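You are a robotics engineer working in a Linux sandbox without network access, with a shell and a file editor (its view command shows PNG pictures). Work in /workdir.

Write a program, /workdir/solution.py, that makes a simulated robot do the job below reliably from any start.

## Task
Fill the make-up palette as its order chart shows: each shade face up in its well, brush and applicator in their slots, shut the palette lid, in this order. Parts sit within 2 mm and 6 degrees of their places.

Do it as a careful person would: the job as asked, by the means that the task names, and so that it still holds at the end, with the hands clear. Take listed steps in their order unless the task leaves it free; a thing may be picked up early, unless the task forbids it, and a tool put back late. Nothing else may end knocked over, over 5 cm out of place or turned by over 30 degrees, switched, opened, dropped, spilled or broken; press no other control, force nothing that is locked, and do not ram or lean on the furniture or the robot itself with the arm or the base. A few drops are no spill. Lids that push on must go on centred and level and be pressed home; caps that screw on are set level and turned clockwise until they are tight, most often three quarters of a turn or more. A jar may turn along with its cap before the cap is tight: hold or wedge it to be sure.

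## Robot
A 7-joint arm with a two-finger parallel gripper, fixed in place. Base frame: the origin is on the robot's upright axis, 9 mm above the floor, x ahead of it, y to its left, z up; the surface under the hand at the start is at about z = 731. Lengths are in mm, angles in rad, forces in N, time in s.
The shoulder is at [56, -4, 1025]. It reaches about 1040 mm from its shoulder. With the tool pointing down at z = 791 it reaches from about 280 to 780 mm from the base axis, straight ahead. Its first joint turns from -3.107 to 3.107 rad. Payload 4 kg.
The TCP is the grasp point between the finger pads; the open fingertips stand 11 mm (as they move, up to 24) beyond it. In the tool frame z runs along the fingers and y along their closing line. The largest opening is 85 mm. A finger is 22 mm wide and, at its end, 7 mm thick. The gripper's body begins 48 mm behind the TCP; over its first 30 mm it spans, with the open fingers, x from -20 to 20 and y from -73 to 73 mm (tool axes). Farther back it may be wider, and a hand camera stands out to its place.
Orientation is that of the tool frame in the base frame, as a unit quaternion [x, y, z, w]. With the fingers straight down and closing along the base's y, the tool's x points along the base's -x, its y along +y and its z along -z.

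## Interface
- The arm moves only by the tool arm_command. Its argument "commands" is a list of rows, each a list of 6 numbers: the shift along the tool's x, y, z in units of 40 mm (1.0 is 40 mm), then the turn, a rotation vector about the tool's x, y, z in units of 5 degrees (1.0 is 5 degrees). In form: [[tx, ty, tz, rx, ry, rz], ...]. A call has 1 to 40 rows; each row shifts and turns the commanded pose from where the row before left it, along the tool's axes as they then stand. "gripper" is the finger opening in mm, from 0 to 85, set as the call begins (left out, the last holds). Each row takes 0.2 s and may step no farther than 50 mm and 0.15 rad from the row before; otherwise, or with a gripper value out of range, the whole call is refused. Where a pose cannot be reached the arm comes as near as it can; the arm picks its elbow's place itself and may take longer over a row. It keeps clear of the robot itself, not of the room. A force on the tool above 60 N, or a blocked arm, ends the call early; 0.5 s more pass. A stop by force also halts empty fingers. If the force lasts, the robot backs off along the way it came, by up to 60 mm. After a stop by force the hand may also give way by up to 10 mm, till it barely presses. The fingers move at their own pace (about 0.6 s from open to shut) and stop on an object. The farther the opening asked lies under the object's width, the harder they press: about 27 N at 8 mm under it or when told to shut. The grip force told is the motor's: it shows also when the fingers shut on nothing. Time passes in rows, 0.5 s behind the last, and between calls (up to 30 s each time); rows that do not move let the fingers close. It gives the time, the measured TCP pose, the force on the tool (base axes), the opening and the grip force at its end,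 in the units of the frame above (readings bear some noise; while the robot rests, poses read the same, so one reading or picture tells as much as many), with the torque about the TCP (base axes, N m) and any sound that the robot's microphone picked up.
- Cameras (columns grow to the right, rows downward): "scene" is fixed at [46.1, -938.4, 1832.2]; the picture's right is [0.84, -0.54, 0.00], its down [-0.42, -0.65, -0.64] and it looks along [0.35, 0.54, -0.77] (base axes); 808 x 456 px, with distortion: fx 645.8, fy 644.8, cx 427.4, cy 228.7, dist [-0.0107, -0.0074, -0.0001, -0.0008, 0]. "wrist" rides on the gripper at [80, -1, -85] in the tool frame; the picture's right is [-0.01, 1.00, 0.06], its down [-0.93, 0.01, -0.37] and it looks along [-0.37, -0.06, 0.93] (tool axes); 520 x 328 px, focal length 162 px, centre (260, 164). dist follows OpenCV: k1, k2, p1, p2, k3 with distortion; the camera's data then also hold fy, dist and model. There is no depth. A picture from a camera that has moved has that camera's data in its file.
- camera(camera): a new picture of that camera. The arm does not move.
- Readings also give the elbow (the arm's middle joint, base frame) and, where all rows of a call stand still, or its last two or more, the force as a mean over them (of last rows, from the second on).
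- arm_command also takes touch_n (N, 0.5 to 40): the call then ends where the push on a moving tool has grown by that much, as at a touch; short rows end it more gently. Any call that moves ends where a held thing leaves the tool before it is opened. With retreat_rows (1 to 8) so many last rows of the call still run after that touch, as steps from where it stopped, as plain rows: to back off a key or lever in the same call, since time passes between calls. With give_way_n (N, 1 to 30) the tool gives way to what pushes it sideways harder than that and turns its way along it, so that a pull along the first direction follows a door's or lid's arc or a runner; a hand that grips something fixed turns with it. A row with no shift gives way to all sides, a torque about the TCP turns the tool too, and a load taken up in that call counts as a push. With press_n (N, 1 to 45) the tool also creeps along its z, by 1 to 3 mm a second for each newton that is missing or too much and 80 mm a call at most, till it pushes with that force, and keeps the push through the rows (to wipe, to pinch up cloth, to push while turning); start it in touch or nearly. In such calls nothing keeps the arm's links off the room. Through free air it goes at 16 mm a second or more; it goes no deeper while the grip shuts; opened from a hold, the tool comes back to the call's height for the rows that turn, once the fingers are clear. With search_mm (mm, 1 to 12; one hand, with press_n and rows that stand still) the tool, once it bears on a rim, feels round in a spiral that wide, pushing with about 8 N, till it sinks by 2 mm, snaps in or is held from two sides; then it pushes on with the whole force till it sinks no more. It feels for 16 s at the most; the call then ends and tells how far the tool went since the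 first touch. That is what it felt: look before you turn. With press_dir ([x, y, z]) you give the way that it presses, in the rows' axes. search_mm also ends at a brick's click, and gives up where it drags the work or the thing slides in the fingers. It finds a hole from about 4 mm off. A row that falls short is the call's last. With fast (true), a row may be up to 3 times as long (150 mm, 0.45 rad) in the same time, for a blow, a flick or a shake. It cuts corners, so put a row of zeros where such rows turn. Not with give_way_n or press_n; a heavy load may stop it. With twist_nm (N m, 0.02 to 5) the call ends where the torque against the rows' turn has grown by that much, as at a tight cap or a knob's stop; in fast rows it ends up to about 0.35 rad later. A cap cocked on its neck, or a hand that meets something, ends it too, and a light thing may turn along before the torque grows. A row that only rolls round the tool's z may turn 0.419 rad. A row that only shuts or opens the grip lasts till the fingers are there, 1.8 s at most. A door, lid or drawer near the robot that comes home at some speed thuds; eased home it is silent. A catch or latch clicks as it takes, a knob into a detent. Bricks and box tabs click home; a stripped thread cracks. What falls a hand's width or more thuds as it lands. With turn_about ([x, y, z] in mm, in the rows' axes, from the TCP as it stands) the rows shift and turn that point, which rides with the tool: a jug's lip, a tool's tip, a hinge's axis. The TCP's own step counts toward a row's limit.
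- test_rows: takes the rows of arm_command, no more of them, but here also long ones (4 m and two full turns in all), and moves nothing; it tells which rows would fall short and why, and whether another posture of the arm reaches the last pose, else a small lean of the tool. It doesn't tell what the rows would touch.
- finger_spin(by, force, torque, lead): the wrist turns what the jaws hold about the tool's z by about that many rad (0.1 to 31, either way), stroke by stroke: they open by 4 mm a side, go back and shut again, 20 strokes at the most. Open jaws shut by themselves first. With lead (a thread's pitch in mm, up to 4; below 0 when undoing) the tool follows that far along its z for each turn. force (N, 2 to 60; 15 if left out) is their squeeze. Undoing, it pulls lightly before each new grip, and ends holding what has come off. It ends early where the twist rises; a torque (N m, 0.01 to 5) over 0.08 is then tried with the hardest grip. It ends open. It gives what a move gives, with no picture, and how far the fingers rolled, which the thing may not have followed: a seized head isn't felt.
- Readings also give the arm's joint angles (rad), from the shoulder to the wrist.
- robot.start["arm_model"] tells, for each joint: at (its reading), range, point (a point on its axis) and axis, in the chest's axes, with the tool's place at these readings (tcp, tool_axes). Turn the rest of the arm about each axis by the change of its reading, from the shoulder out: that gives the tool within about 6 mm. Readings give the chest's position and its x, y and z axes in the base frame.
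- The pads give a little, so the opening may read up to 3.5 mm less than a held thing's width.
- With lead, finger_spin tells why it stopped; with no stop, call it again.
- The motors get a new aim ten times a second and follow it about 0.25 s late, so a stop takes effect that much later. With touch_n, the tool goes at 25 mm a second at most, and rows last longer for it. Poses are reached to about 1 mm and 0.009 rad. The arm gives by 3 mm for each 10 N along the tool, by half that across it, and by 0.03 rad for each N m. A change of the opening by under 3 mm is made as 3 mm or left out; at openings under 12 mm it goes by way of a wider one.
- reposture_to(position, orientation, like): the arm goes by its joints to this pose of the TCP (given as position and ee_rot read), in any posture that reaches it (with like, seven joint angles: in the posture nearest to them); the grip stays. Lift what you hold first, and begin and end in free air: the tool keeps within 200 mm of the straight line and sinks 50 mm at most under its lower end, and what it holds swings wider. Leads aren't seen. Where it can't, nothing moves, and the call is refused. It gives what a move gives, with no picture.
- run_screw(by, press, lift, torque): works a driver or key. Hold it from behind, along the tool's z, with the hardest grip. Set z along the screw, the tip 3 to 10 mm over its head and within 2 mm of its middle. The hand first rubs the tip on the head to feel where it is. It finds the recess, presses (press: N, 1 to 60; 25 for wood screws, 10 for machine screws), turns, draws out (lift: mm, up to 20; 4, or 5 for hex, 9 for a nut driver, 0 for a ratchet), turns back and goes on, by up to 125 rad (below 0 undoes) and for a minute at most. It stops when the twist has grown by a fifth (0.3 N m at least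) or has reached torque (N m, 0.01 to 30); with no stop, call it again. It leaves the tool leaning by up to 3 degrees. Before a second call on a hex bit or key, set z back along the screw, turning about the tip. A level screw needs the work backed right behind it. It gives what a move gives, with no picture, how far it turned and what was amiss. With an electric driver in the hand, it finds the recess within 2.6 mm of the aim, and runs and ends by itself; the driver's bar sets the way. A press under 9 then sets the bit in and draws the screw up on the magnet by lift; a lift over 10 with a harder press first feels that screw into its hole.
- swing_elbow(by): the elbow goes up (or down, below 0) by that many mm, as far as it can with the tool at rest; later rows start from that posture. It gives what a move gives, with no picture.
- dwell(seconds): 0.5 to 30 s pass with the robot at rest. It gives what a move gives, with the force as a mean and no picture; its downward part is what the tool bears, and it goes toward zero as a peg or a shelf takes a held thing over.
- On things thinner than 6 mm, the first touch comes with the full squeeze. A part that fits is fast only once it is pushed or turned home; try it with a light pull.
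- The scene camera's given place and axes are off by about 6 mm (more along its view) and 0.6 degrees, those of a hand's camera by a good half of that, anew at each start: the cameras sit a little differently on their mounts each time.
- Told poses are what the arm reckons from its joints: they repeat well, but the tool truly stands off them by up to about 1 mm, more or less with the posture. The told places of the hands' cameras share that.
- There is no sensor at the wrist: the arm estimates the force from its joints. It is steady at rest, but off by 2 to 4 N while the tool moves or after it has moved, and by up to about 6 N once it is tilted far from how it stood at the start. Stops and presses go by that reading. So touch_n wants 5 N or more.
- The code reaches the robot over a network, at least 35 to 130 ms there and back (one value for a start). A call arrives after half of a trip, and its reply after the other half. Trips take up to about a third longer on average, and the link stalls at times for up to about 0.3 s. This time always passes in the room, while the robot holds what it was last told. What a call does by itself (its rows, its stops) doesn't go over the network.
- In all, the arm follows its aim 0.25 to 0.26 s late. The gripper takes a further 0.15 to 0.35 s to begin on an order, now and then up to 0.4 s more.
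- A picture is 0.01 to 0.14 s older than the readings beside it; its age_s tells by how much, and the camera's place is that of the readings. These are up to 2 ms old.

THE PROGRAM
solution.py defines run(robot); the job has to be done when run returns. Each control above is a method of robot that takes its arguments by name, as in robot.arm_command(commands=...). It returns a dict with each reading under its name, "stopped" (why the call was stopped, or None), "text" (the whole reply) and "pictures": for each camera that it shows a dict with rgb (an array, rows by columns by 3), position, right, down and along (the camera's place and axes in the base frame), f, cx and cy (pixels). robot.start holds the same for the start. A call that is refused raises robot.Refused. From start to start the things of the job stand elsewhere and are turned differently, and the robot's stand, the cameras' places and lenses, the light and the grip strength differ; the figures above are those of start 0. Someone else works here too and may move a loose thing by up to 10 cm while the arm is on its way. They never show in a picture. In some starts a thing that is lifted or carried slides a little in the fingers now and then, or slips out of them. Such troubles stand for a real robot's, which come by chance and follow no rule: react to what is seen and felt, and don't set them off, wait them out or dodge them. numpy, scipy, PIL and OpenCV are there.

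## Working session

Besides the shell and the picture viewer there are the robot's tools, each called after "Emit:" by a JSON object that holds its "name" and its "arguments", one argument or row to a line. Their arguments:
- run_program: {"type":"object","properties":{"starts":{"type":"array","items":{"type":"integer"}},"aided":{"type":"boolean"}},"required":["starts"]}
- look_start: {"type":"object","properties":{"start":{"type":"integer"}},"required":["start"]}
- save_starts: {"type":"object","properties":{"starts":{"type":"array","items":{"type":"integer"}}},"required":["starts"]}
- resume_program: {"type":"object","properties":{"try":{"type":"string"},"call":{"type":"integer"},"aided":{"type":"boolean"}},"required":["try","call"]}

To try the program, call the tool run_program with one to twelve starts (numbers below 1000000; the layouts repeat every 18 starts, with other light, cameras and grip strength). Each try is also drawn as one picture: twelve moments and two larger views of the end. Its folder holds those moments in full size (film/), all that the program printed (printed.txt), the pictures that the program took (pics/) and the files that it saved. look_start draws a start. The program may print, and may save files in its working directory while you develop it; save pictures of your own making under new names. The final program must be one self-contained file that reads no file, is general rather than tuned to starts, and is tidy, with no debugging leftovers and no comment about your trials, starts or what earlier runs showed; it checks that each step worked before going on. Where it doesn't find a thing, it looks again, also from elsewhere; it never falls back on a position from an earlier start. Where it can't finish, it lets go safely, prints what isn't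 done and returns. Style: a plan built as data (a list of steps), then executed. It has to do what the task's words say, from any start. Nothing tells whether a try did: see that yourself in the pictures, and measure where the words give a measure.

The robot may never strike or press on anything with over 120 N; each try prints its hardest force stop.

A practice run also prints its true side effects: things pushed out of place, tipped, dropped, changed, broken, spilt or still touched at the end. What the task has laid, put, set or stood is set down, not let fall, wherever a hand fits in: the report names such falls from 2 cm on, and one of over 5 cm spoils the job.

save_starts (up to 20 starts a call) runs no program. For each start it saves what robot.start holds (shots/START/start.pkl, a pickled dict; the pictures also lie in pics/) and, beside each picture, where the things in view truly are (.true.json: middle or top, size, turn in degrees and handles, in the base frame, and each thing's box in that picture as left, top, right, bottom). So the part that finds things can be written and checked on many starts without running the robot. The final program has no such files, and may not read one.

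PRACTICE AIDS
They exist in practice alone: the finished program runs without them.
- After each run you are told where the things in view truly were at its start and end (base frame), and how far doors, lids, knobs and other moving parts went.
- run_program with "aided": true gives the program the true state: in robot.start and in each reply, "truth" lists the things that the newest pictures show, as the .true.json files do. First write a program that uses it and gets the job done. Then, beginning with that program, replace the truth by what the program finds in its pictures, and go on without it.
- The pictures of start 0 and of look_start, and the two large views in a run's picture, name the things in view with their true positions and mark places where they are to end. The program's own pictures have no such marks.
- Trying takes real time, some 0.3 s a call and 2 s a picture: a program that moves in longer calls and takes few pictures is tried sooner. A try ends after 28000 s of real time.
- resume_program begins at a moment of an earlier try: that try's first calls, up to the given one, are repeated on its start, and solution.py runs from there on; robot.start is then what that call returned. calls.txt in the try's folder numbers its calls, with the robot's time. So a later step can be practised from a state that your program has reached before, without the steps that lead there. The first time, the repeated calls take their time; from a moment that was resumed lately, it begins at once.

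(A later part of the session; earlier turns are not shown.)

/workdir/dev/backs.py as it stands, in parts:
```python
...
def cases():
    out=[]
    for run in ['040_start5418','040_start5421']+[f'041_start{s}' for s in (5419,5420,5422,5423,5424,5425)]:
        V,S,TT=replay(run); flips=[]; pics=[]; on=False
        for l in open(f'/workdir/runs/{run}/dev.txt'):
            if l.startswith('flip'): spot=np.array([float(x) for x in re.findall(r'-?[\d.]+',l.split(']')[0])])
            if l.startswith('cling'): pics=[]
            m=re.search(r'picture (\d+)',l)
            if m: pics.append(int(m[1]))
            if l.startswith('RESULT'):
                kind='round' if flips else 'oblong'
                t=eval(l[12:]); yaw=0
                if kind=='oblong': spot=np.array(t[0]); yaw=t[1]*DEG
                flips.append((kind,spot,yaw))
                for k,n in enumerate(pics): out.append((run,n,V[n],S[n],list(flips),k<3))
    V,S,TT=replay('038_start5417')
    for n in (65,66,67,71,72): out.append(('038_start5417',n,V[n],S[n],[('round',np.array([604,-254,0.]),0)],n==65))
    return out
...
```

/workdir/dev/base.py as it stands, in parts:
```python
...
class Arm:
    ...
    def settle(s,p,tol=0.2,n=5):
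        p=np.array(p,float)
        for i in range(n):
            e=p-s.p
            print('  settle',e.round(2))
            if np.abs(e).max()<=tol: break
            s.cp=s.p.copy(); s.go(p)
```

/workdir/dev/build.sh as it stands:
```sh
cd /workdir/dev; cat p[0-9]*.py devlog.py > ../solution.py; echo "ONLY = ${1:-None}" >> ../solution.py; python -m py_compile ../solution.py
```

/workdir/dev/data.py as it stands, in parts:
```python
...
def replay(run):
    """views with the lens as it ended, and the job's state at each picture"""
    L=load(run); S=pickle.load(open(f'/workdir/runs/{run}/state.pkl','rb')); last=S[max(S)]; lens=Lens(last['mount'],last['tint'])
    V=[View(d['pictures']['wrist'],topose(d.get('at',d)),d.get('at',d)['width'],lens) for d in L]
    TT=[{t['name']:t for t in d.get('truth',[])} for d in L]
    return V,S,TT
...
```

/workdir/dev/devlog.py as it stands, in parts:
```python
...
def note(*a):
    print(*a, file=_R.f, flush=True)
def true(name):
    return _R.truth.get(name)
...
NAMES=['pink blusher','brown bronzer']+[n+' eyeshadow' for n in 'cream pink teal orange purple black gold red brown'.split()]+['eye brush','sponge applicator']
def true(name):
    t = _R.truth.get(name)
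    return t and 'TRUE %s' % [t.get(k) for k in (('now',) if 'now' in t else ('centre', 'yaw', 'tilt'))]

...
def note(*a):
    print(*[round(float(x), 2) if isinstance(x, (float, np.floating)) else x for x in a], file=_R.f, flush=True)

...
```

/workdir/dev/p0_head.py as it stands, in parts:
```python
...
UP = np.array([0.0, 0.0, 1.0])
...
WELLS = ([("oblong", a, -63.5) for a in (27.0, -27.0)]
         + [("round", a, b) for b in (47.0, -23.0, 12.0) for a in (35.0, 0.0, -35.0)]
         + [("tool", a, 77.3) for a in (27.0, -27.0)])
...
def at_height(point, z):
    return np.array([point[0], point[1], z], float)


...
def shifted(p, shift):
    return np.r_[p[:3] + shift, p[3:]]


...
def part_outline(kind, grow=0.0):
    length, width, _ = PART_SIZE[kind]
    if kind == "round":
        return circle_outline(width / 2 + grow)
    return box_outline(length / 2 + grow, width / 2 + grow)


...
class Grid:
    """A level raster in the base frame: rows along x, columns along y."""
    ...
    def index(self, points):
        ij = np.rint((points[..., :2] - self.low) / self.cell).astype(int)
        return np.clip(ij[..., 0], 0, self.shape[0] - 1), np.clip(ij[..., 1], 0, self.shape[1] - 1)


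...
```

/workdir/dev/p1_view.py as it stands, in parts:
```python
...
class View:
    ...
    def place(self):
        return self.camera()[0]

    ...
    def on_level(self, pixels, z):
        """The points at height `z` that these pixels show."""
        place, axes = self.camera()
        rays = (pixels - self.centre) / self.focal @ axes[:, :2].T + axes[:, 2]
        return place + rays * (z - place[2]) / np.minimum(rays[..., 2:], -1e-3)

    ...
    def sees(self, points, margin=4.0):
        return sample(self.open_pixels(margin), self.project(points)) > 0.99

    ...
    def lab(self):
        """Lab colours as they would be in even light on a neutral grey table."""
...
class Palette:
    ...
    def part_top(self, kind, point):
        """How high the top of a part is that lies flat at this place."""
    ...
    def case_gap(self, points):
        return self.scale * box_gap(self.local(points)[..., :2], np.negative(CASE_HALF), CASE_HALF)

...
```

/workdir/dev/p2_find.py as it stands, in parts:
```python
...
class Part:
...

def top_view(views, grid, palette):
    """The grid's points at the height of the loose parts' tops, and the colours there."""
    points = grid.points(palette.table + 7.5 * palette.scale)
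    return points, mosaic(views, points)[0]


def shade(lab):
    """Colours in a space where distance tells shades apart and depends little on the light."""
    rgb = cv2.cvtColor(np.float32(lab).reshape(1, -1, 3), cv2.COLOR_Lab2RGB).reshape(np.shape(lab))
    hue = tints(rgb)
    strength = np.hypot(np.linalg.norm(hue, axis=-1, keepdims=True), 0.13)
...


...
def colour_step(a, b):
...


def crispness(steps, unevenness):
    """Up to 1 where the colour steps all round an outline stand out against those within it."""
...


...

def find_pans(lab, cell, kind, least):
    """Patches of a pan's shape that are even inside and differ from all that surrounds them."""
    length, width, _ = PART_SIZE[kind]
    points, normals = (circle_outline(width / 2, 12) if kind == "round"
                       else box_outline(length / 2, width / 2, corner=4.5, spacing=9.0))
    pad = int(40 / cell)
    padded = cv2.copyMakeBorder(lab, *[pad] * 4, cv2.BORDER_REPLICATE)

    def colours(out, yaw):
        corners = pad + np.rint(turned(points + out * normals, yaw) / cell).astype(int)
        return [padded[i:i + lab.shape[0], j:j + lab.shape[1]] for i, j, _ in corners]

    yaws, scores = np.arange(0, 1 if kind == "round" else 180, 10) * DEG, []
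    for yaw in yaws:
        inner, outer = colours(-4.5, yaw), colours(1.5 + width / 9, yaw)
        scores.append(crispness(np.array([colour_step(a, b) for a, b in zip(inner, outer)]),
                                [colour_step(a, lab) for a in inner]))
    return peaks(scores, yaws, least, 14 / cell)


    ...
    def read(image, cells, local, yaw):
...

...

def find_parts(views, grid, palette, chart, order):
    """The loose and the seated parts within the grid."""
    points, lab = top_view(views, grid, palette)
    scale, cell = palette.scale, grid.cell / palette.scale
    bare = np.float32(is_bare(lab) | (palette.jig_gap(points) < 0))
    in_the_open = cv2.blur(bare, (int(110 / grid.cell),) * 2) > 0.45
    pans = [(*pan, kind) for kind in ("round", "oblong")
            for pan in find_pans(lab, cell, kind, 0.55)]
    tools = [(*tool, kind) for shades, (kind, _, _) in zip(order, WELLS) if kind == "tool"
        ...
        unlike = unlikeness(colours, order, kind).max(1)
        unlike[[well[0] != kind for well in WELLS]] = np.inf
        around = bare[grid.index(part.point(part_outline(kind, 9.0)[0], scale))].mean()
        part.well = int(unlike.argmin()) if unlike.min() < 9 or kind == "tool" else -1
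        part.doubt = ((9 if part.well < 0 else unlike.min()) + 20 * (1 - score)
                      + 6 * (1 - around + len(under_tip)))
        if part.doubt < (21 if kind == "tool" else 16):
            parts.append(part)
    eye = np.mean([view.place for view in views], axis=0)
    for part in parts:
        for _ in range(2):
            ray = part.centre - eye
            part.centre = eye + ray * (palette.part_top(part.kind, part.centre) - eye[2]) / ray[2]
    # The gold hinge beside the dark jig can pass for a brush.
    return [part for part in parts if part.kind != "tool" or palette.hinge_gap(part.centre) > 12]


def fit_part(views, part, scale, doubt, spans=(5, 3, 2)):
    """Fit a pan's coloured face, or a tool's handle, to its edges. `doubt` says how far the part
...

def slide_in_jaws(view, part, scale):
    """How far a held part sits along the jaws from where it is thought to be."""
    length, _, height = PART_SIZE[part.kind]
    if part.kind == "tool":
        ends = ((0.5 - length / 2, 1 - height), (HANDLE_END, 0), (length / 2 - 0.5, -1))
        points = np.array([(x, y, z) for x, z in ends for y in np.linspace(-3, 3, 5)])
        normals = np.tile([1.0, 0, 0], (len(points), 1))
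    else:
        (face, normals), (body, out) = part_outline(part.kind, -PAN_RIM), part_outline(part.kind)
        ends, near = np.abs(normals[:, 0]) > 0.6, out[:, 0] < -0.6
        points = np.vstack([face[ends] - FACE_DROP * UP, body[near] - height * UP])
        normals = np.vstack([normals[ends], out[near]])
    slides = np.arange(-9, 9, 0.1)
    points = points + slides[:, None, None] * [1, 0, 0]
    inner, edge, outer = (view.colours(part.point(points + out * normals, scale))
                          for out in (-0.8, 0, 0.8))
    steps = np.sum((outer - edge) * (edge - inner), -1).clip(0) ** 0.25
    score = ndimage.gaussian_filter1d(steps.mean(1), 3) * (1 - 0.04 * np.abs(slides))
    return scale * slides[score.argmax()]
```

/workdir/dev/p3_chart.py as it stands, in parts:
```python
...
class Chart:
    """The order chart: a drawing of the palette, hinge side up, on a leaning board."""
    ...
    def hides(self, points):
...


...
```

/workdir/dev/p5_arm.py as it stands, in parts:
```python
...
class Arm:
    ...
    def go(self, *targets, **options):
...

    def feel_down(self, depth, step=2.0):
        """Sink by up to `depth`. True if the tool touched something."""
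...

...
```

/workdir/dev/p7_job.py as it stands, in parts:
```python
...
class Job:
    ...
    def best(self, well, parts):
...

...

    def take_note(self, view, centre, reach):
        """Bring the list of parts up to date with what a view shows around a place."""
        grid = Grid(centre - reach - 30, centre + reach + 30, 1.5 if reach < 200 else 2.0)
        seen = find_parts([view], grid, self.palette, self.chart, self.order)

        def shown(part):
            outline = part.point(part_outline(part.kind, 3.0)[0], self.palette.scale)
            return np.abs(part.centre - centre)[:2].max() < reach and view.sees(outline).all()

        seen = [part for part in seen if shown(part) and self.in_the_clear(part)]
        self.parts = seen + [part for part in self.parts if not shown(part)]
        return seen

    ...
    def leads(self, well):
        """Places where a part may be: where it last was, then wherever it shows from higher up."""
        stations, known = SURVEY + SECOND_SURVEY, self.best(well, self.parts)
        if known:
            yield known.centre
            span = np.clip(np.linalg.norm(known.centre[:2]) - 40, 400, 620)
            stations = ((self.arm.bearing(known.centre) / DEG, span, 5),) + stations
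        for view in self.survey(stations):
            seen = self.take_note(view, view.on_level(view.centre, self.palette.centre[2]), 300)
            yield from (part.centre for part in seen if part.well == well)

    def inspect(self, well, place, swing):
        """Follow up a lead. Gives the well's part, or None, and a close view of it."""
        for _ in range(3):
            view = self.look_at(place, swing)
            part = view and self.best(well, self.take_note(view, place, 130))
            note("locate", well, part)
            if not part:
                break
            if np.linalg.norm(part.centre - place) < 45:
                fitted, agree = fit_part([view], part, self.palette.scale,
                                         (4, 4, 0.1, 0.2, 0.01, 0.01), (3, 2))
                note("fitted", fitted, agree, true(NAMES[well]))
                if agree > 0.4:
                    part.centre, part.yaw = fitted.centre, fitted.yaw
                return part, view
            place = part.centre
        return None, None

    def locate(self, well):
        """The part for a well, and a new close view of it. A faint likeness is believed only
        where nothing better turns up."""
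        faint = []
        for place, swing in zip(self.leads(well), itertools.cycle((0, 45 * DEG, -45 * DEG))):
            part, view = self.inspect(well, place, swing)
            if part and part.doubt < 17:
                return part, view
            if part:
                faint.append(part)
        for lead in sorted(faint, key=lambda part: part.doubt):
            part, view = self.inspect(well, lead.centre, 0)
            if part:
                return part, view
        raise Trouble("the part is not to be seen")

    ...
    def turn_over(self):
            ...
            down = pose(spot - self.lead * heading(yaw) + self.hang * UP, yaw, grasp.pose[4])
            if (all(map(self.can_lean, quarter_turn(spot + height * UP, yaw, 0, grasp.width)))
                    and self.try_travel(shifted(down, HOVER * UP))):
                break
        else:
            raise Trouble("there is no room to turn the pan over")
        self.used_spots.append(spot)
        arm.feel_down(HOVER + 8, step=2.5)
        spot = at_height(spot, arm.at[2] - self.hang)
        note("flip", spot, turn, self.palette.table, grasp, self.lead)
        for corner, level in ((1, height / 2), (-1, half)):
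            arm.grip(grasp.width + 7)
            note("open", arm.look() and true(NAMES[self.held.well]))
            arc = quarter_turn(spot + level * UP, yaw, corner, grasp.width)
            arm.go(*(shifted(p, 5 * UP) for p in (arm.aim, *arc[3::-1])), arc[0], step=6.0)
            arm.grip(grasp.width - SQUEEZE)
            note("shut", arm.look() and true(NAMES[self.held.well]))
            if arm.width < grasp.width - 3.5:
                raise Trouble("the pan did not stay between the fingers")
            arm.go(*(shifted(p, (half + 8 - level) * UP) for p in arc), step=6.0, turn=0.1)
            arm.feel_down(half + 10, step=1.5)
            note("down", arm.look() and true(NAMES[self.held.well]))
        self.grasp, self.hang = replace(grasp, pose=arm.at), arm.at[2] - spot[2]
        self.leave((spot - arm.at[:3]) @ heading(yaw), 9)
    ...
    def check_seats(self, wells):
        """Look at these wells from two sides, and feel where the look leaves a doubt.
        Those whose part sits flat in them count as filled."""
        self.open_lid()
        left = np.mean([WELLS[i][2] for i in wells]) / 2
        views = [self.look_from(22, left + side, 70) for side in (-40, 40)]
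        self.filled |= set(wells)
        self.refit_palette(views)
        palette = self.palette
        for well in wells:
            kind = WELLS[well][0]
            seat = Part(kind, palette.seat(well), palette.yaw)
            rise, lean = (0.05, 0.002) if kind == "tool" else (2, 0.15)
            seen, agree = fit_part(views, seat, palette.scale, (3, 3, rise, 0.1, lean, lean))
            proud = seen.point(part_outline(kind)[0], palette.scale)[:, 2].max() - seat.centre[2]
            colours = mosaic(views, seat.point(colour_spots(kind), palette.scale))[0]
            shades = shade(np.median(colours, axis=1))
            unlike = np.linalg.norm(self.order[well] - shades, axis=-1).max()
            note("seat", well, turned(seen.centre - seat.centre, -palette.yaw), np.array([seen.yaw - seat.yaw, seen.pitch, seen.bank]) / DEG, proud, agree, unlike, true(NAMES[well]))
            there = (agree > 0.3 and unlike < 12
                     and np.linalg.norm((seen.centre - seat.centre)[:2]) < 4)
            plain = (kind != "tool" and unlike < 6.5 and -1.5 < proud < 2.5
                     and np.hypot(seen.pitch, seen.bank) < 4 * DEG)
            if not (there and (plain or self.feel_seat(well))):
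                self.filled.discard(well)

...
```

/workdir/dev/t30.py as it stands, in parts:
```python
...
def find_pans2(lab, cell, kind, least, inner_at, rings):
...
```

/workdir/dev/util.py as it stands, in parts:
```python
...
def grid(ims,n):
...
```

```bash
cd /workdir/dev && python - <<'E'
s=open('t30.py').read().split('C=cases()')[0]
exec(s)
rows=[]
for run,n,v,s,fl,close in cases():
    P=Palette(*s['palette']); kind,c,yaw=fl[-1]
    r=160 if close else 330
    cc=c if close else v.on_level(v.centre,P.centre[2])
    g=Grid(cc-r,cc+r,1.5 if close else 2.0); pts,lab=top_view([v],g,P)
    for sc,spot,y in find_pans2(lab,g.cell/P.scale,kind,0.38,-4.5,(1.0,2.5,4.6)):
        col=lab[spot]
        if Chart(*s['chart']).hides(pts[spot]) or np.hypot(*col[1:])>14 or col[2]>4 or col[0]<46 or not v.sees(pts[spot]+part_outline(kind,6)[0]).all(): continue
        p=Part(kind,pts[spot].copy(),y)
        for _ in range(2):
            ray=p.centre-v.place; p.centre=v.place+ray*(P.part_top(kind,p.centre)-v.place[2])/ray[2]
        f,a=fit_part([v],p,P.scale,(4,4,0.1,0.2,0.01,0.01),(3,2))
        t='T' if np.linalg.norm((pts[spot]-c)[:2])<8 else 'W' if P.case_gap(pts[spot])<0 else 'O' if any(np.linalg.norm((pts[spot]-q[1])[:2])<25 for q in fl) else 'F'
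        rows.append((t,close,round(float(sc),2),round(float(a),2),kind,run[-4:],n,pts[spot][:2].round().tolist(),col.round(1).tolist(),round(float(np.linalg.norm((f.centre-c)[:2])),1)))
for close in (True,False):
    for t in 'TFOW':
        R=sorted([r for r in rows if r[0]==t and r[1]==close],key=lambda r:r[2]+r[3],reverse=t!='T')
        print(t,close,len(R)); [print('   ',*r[2:]) for r in R[:7 if t in 'TF' else 3]]
W=np.array([r[8] for r in rows if r[0]=='W']); print(np.percentile(W,[0,5,50,95,100],axis=0))
E
```

```text
T True 43
    0.56 0.53 oblong 5421 24 [421.0, 18.0] [52.900001525878906, 1.5, -2.0] 0.8
    0.62 0.59 round 5421 40 [460.0, 260.0] [55.20000076293945, 1.399999976158142, -2.700000047683716] 0.7
    0.51 0.74 oblong 5423 26 [416.0, 267.0] [62.599998474121094, 1.0, -3.0] 1.4
    0.5 0.81 oblong 5419 26 [358.0, 238.0] [62.099998474121094, -1.0, -1.100000023841858] 1.3
    0.5 0.83 oblong 5422 31 [441.0, 257.0] [66.30000305175781, 0.4000000059604645, -1.399999976158142] 1.0
    0.49 0.84 oblong 5423 28 [416.0, 264.0] [64.0999984741211, -0.10000000149011612, -1.7999999523162842] 1.3
    0.53 0.81 round 5419 40 [405.0, 119.0] [57.79999923706055, -0.20000000298023224, -2.299999952316284] 0.7
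F True 146
    0.41 0.59 oblong 5420 29 [510.0, 282.0] [46.29999923706055, 2.299999952316284, -6.0] 146.7
    0.51 0.47 round 5420 43 [502.0, 425.0] [54.099998474121094, -0.4000000059604645, 0.4000000059604645] 39.6
    0.41 0.44 round 5417 65 [664.0, -168.0] [60.900001525878906, 7.400000095367432, 3.5] 103.7
    0.44 0.38 oblong 5418 25 [550.0, 177.0] [55.900001525878906, -0.4000000059604645, 0.699999988079071] 73.3
    0.4 0.41 round 5419 41 [456.0, 192.0] [55.29999923706055, -0.10000000149011612, -0.20000000298023224] 90.4
    0.45 0.36 oblong 5420 27 [428.0, 340.0] [56.599998474121094, 0.30000001192092896, 1.399999976158142] 55.2
    0.46 0.34 round 5423 43 [505.0, 131.0] [63.0, -0.5, 1.2999999523162842] 94.2
O True 4
    0.43 0.38 round 5419 40 [363.0, 230.0] [74.5, -0.20000000298023224, -3.9000000953674316] 116.2
    0.47 0.25 round 5419 41 [357.0, 254.0] [87.4000015258789, 1.100000023841858, -7.599999904632568] 137.9
    0.44 0.25 round 5419 40 [357.0, 252.0] [74.0, 0.10000000149011612, -4.099999904632568] 137.0
W True 116
    0.55 0.88 round 5425 42 [556.0, 103.0] [57.5, 5.5, 1.899999976158142] 173.0
    0.61 0.78 round 5423 43 [559.0, 137.0] [62.900001525878906, 5.099999904632568, 2.299999952316284] 135.4
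    0.5 0.81 round 5425 42 [554.0, 66.0] [55.70000076293945, 5.800000190734863, 1.899999976158142] 149.1
T False 44
    0.41 0.48 oblong 5422 32 [444.0, 261.0] [63.400001525878906, 0.8999999761581421, -1.2000000476837158] 0.7
    0.47 0.5 oblong 5423 29 [418.0, 266.0] [58.5, 0.20000000298023224, -0.4000000059604645] 2.0
    0.44 0.59 round 5422 51 [418.0, 459.0] [62.5, 1.600000023841858, -1.600000023841858] 1.4
    0.46 0.69 round 5422 48 [421.0, 463.0] [57.900001525878906, 1.399999976158142, -0.699999988079071] 2.1
    0.5 0.66 oblong 5419 27 [361.0, 240.0] [54.400001525878906, -0.800000011920929, -0.699999988079071] 1.0
    0.46 0.72 oblong 5423 30 [418.0, 268.0] [64.5999984741211, -0.10000000149011612, -2.799999952316284] 0.7
    0.49 0.69 round 5423 45 [442.0, 61.0] [58.599998474121094, -0.10000000149011612, -1.100000023841858] 1.9
F False 243
    0.42 0.72 round 5418 46 [790.0, 578.0] [53.0, 1.399999976158142, 0.4000000059604645] 995.3
    0.49 0.62 round 5423 45 [522.0, 207.0] [47.599998474121094, -1.7999999523162842, -2.9000000953674316] 169.8
    0.4 0.69 oblong 5423 30 [522.0, 208.0] [46.099998474121094, -0.8999999761581421, -1.0] 114.8
    0.39 0.69 round 5420 49 [790.0, 343.0] [53.79999923706055, -0.20000000298023224, 1.600000023841858] 340.1
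    0.38 0.69 round 5420 49 [782.0, 379.0] [54.20000076293945, 0.20000000298023224, 1.100000023841858] 325.1
    0.39 0.67 oblong 5420 32 [746.0, -489.0] [52.20000076293945, 0.4000000059604645, 0.8999999761581421] 923.5
    0.51 0.53 round 5425 47 [639.0, 153.0] [47.5, -1.7999999523162842, -3.200000047683716] 278.1
O False 23
    0.43 0.48 oblong 5422 33 [440.0, 267.0] [59.400001525878906, 1.899999976158142, -1.2999999523162842] 3.2
    0.43 0.47 round 5420 46 [382.0, 354.0] [62.5, 1.2999999523162842, -2.299999952316284] 102.9
    0.44 0.41 round 5422 48 [449.0, 251.0] [64.0999984741211, 1.2999999523162842, -1.100000023841858] 210.5
W False 448
    0.57 0.94 round 5419 46 [590.0, 274.0] [60.5, 7.0, 4.0] 236.1
    0.58 0.91 round 5420 49 [540.0, 203.0] [67.4000015258789, 6.099999904632568, 1.7999999523162842] 227.1
    0.59 0.88 round 5418 44 [510.0, -110.0] [54.20000076293945, 5.099999904632568, 3.9000000953674316] 256.2
[[46.2   2.3   0.1 ]
 [53.4   3.7   1.22]
 [62.65  5.4   2.6 ]
 [75.89  6.9   3.7 ]
 [82.2   7.7   4.  ]]
```

```bash
cd /workdir && sed -n '/def take_note/,/# ---- handling a part/p' dev/p7_job.py | grep -n "note(\|take_note\|faint" ; python - <<'E'
p='dev/p2_find.py'; s=open(p).read()
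def rep(a,b):
    global s
    assert s.count(a)==1,(s.count(a),a)
    s=s.replace(a,b)
rep('''def find_pans(lab, cell, kind, least):
    """Patches of a pan's shape that are even inside and differ from all that surrounds them."""''','''def find_pans(lab, cell, kind, least, halo=()):
    """Patches of a pan's shape that are even inside and differ from all that surrounds them,
    or from a thin line of shadow at one of the distances in `halo`."""''')
rep('''        inner, outer = colours(-4.5, yaw), colours(1.5 + width / 9, yaw)
        scores.append(crispness(np.array([colour_step(a, b) for a, b in zip(inner, outer)]),
                                [colour_step(a, lab) for a in inner]))
''','''        inner, *outer = (colours(out, yaw) for out in (-4.5, *halo, 1.5 + width / 9))
        steps = np.max([list(map(colour_step, inner, ring)) for ring in outer], axis=0)
        scores.append(crispness(steps, [colour_step(a, lab) for a in inner]))
''')
rep('''def top_view(views''','''def is_metal(lab):
    """Whether a colour is that of a pan's back: light, and neutral or a little cool."""
    return lab[0] > 48 and lab[1] > -4 and -13 < lab[2] < 1.5 - lab[1]


def top_view(views''')
rep('''def find_parts(views, grid, palette, chart, order):''','''def settle(part, eye, palette):
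    """Move a part along the line of sight to the height at which it lies there."""
    for _ in range(2):
        ray = part.centre - eye
        part.centre = eye + ray * (palette.part_top(part.kind, part.centre) - eye[2]) / ray[2]


def find_parts(views, grid, palette, chart, order):''')
rep('''    eye = np.mean([view.place for view in views], axis=0)
    for part in parts:
        for _ in range(2):
            ray = part.centre - eye
            part.centre = eye + ray * (palette.part_top(part.kind, part.centre) - eye[2]) / ray[2]
''','''    for part in parts:
        settle(part, np.mean([view.place for view in views], axis=0), palette)
''')
rep('''def slide_in_jaws(view''','''def fit_flat(view, part, scale):
    """Fit a part that lies flat, if its outline shows. Gives the share of that which does."""
    fitted, agree = fit_part([view], part, scale, (4, 4, 0.1, 0.2, 0.01, 0.01), (3, 2))
    if agree > 0.4:
        part.centre, part.yaw = fitted.centre, fitted.yaw
    return agree


def find_backs(view, grid, palette, well):
    """Pans of a well's shape that lie face down. Their shade is hidden, so much doubt remains."""
    kind = WELLS[well][0]
    points, lab = top_view([view], grid, palette)
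    for score, spot, yaw in find_pans(lab, grid.cell / palette.scale, kind, 0.4, (1.0, 2.5)):
        if is_metal(lab[spot]):
            part = Part(kind, points[spot], yaw, well, face_down=True)
            settle(part, view.place, palette)
            score += fit_flat(view, part, palette.scale)
            if score > 1.1:
                yield replace(part, doubt=21 - score)


def slide_in_jaws(view''')
open(p,'w').write(s)

p='dev/p7_job.py'; s=open(p).read()
rep('''    def take_note(self, view, centre, reach):
        """Bring the list of parts up to date with what a view shows around a place."""''','''    def take_note(self, view, centre, reach, well):
        """Bring the list of parts up to date with what a view shows around a place.
        Where the pan for `well` does not show, one that lies face down may be it."""''')
rep('''        seen = find_parts([view], grid, self.palette, self.chart, self.order)
''','''        seen = find_parts([view], grid, self.palette, self.chart, self.order)
        if WELLS[well][0] != "tool" and not self.best(well, seen):
            seen += find_backs(view, grid, self.palette, well)
''')
rep('''            seen = self.take_note(view, view.on_level(view.centre, self.palette.centre[2]), 300)
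''','''            middle = view.on_level(view.centre, self.palette.centre[2])
            seen = self.take_note(view, middle, 300, well)
''')
rep("self.take_note(view, place, 130)","self.take_note(view, place, 130, well)")
i=s.index("                fitted, agree = fit_part([view], part, self.palette.scale,"); j=s.index("                return part, view",i)
s=s[:i]+'''                fit_flat(view, part, self.palette.scale)
                note("fitted", part, part.face_down, true(NAMES[well]))
'''+s[j:]
rep('''                faint.append(part)
        for lead in sorted(faint, key=lambda part: part.doubt):
            part, view = self.inspect(well, lead.centre, 0)
''','''                faint.append((part, swing))
        for lead, swing in sorted(faint, key=lambda entry: entry[0].doubt):
            part, view = self.inspect(well, lead.centre, swing)
''')
rep('''        spot = at_height(spot, arm.at[2] - self.hang)
''','')
rep('''            arm.go(*(shifted(p, 5 * UP) for p in (arm.aim, *arc[3::-1])), arc[0], step=6.0)
''','''            arm.go(*(shifted(p, 5 * UP) for p in (arm.aim, *arc[3::-1])), step=6.0)
            arm.feel_down(4.5)
''')
rep('''            shades = shade(np.median(colours, axis=1))
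            unlike = np.linalg.norm(self.order[well] - shades, axis=-1).max()
            there = (agree > 0.3 and unlike < 12
''','''            colours = np.median(colours, axis=1)
            unlike = np.linalg.norm(self.order[well] - shade(colours), axis=-1).max()
            there = (agree > 0.3 and unlike < 12 and (kind == "tool" or not is_metal(colours[0]))
''')
open(p,'w').write(s)
E
grep -n "shades" dev/p7_job.py | head -5; cd dev; python - <<'E'
from backs import *
# colours of face-up pans in all views, and what the ordinary finder makes of backs
cols={}
for run in [f'038_start{s}' for s in (5400,5407,5408,5411,5414)]+['040_start5418','040_start5421']+[f'041_start{s}' for s in (5419,5420,5422,5423,5425)]:
    V,S,TT=replay(run); T={}
    for t in TT[:16]: T.update(t)
    for n in range(1,len(V)):
        v=V[n]
        if v.opening<80: continue
        for name in ('black eyeshadow','cream eyeshadow'):
            t=TT[n].get(name)
            if t:
                c=np.array(t['centre'])+[0,0,4]
                if v.sees(c+part_outline('round',3)[0]).all() and np.linalg.norm(c-v.place)<330: cols.setdefault(name,[]).append(v.colours(c[None])[0])
for k,c in cols.items(): print(k,len(c),sum(map(is_metal,c)),np.percentile(c,[0,2,50,98,100],axis=0).T)
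import collections; cnt=collections.Counter()
for run,n,v,s,fl,close in cases():
    P=Palette(*s['palette']); kind,c,yaw=fl[-1]
    g=Grid(c-80,c+80,1.5)
    a=[p.well for p in find_parts([v],g,P,Chart(*s['chart']),s['order']) if np.linalg.norm((p.centre-c)[:2])<25]
    b=[round(float(np.linalg.norm((p.centre-c)[:2])))<5 for p in find_backs(v,g,P,1 if kind=='oblong' else 4)]
    cnt[close,tuple(a),tuple(b)]+=1
print(cnt)
E
```

```text
1:    def take_note(self, view, centre, reach):
34:            seen = self.take_note(view, view.on_level(view.centre, self.palette.centre[2]), 300)
41:            part = view and self.best(well, self.take_note(view, place, 130))
42:            note("locate", well, part)
48:                note("fitted", fitted, agree, true(NAMES[well]))
56:        """The part for a well, and a new close view of it. A faint likeness is believed only
58:        faint = []
64:                faint.append(part)
65:        for lead in sorted(faint, key=lambda part: part.doubt):
490:            shades = shade(np.median(colours, axis=1))
491:            unlike = np.linalg.norm(self.order[well] - shades, axis=-1).max()
671:            Step("have all shades in their wells", Job.check_all, ("oblong", "round"), tries=8),
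black eyeshadow 133 0 [[11.54 11.91 14.2  29.67 34.58]
 [-1.   -0.48  0.88  2.19  2.72]
 [-3.84 -3.32 -1.45  0.11  0.51]]
cream eyeshadow 109 0 [[55.44 59.04 68.89 79.61 82.48]
 [-3.69 -1.85  0.29  1.41  1.58]
 [ 8.72  9.25 12.33 16.67 17.41]]
Counter({(False, (), (True,)): 32, (True, (), (True,)): 22, (True, (-1,), (True,)): 22, (False, (), ()): 21, (False, (-1,), (True,)): 11, (True, (), ()): 2})Traceback (most recent call last):
  File "<stdin>", line 95, in <module>
  File "<stdin>", line 4, in rep
AssertionError: (0, '            shades = shade(np.median(colours, axis=1))\n            unlike = np.linalg.norm(self.order[well] - shades, axis=-1).max()\n            there = (agree > 0.3 and unlike < 12\n')
```

```bash
cd /workdir && sed -n 488,495p dev/p7_job.py; python - <<'E'
def rep(a,b):
    global s
    assert s.count(a)==1,(s.count(a),a)
    s=s.replace(a,b)
p='dev/p7_job.py'; s=open(p).read()
rep('''    def take_note(self, view, centre, reach):
        """Bring the list of parts up to date with what a view shows around a place."""''','''    def take_note(self, view, centre, reach, well):
        """Bring the list of parts up to date with what a view shows around a place.
        Where the pan for `well` does not show, one that lies face down may be it."""''')
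rep('''        seen = find_parts([view], grid, self.palette, self.chart, self.order)
''','''        seen = find_parts([view], grid, self.palette, self.chart, self.order)
        if WELLS[well][0] != "tool" and not self.best(well, seen):
            seen += find_backs(view, grid, self.palette, well)
''')
rep('''            seen = self.take_note(view, view.on_level(view.centre, self.palette.centre[2]), 300)
''','''            middle = view.on_level(view.centre, self.palette.centre[2])
            seen = self.take_note(view, middle, 300, well)
''')
rep("self.take_note(view, place, 130)","self.take_note(view, place, 130, well)")
i=s.index("                fitted, agree = fit_part([view], part, self.palette.scale,"); j=s.index("                return part, view",i)
s=s[:i]+'''                fit_flat(view, part, self.palette.scale)
                note("fitted", part, part.face_down, true(NAMES[well]))
'''+s[j:]
rep('''                faint.append(part)
        for lead in sorted(faint, key=lambda part: part.doubt):
            part, view = self.inspect(well, lead.centre, 0)
''','''                faint.append((part, swing))
        for lead, swing in sorted(faint, key=lambda entry: entry[0].doubt):
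            part, view = self.inspect(well, lead.centre, swing)
''')
rep('''        spot = at_height(spot, arm.at[2] - self.hang)
''','')
rep('''            arm.go(*(shifted(p, 5 * UP) for p in (arm.aim, *arc[3::-1])), arc[0], step=6.0)
''','''            arm.go(*(shifted(p, 5 * UP) for p in (arm.aim, *arc[3::-1])), step=6.0)
            arm.feel_down(4.5)
''')
rep('''            shades = shade(np.median(colours, axis=1))
            unlike = np.linalg.norm(self.order[well] - shades, axis=-1).max()
''','''            colours = np.median(colours, axis=1)
            unlike = np.linalg.norm(self.order[well] - shade(colours), axis=-1).max()
''')
rep('''there = (agree > 0.3 and unlike < 12
''','''there = (agree > 0.3 and unlike < 12 and (kind == "tool" or not is_metal(colours[0]))
''')
open(p,'w').write(s)
E
bash dev/build.sh "[0,7,'flip']"
```

```text
            proud = seen.point(part_outline(kind)[0], palette.scale)[:, 2].max() - seat.centre[2]
            colours = mosaic(views, seat.point(colour_spots(kind), palette.scale))[0]
            shades = shade(np.median(colours, axis=1))
            unlike = np.linalg.norm(self.order[well] - shades, axis=-1).max()
            note("seat", well, turned(seen.centre - seat.centre, -palette.yaw), np.array([seen.yaw - seat.yaw, seen.pitch, seen.bank]) / DEG, proud, agree, unlike, true(NAMES[well]))
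            there = (agree > 0.3 and unlike < 12
                     and np.linalg.norm((seen.centre - seat.centre)[:2]) < 4)
            plain = (kind != "tool" and unlike < 6.5 and -1.5 < proud < 2.5
```

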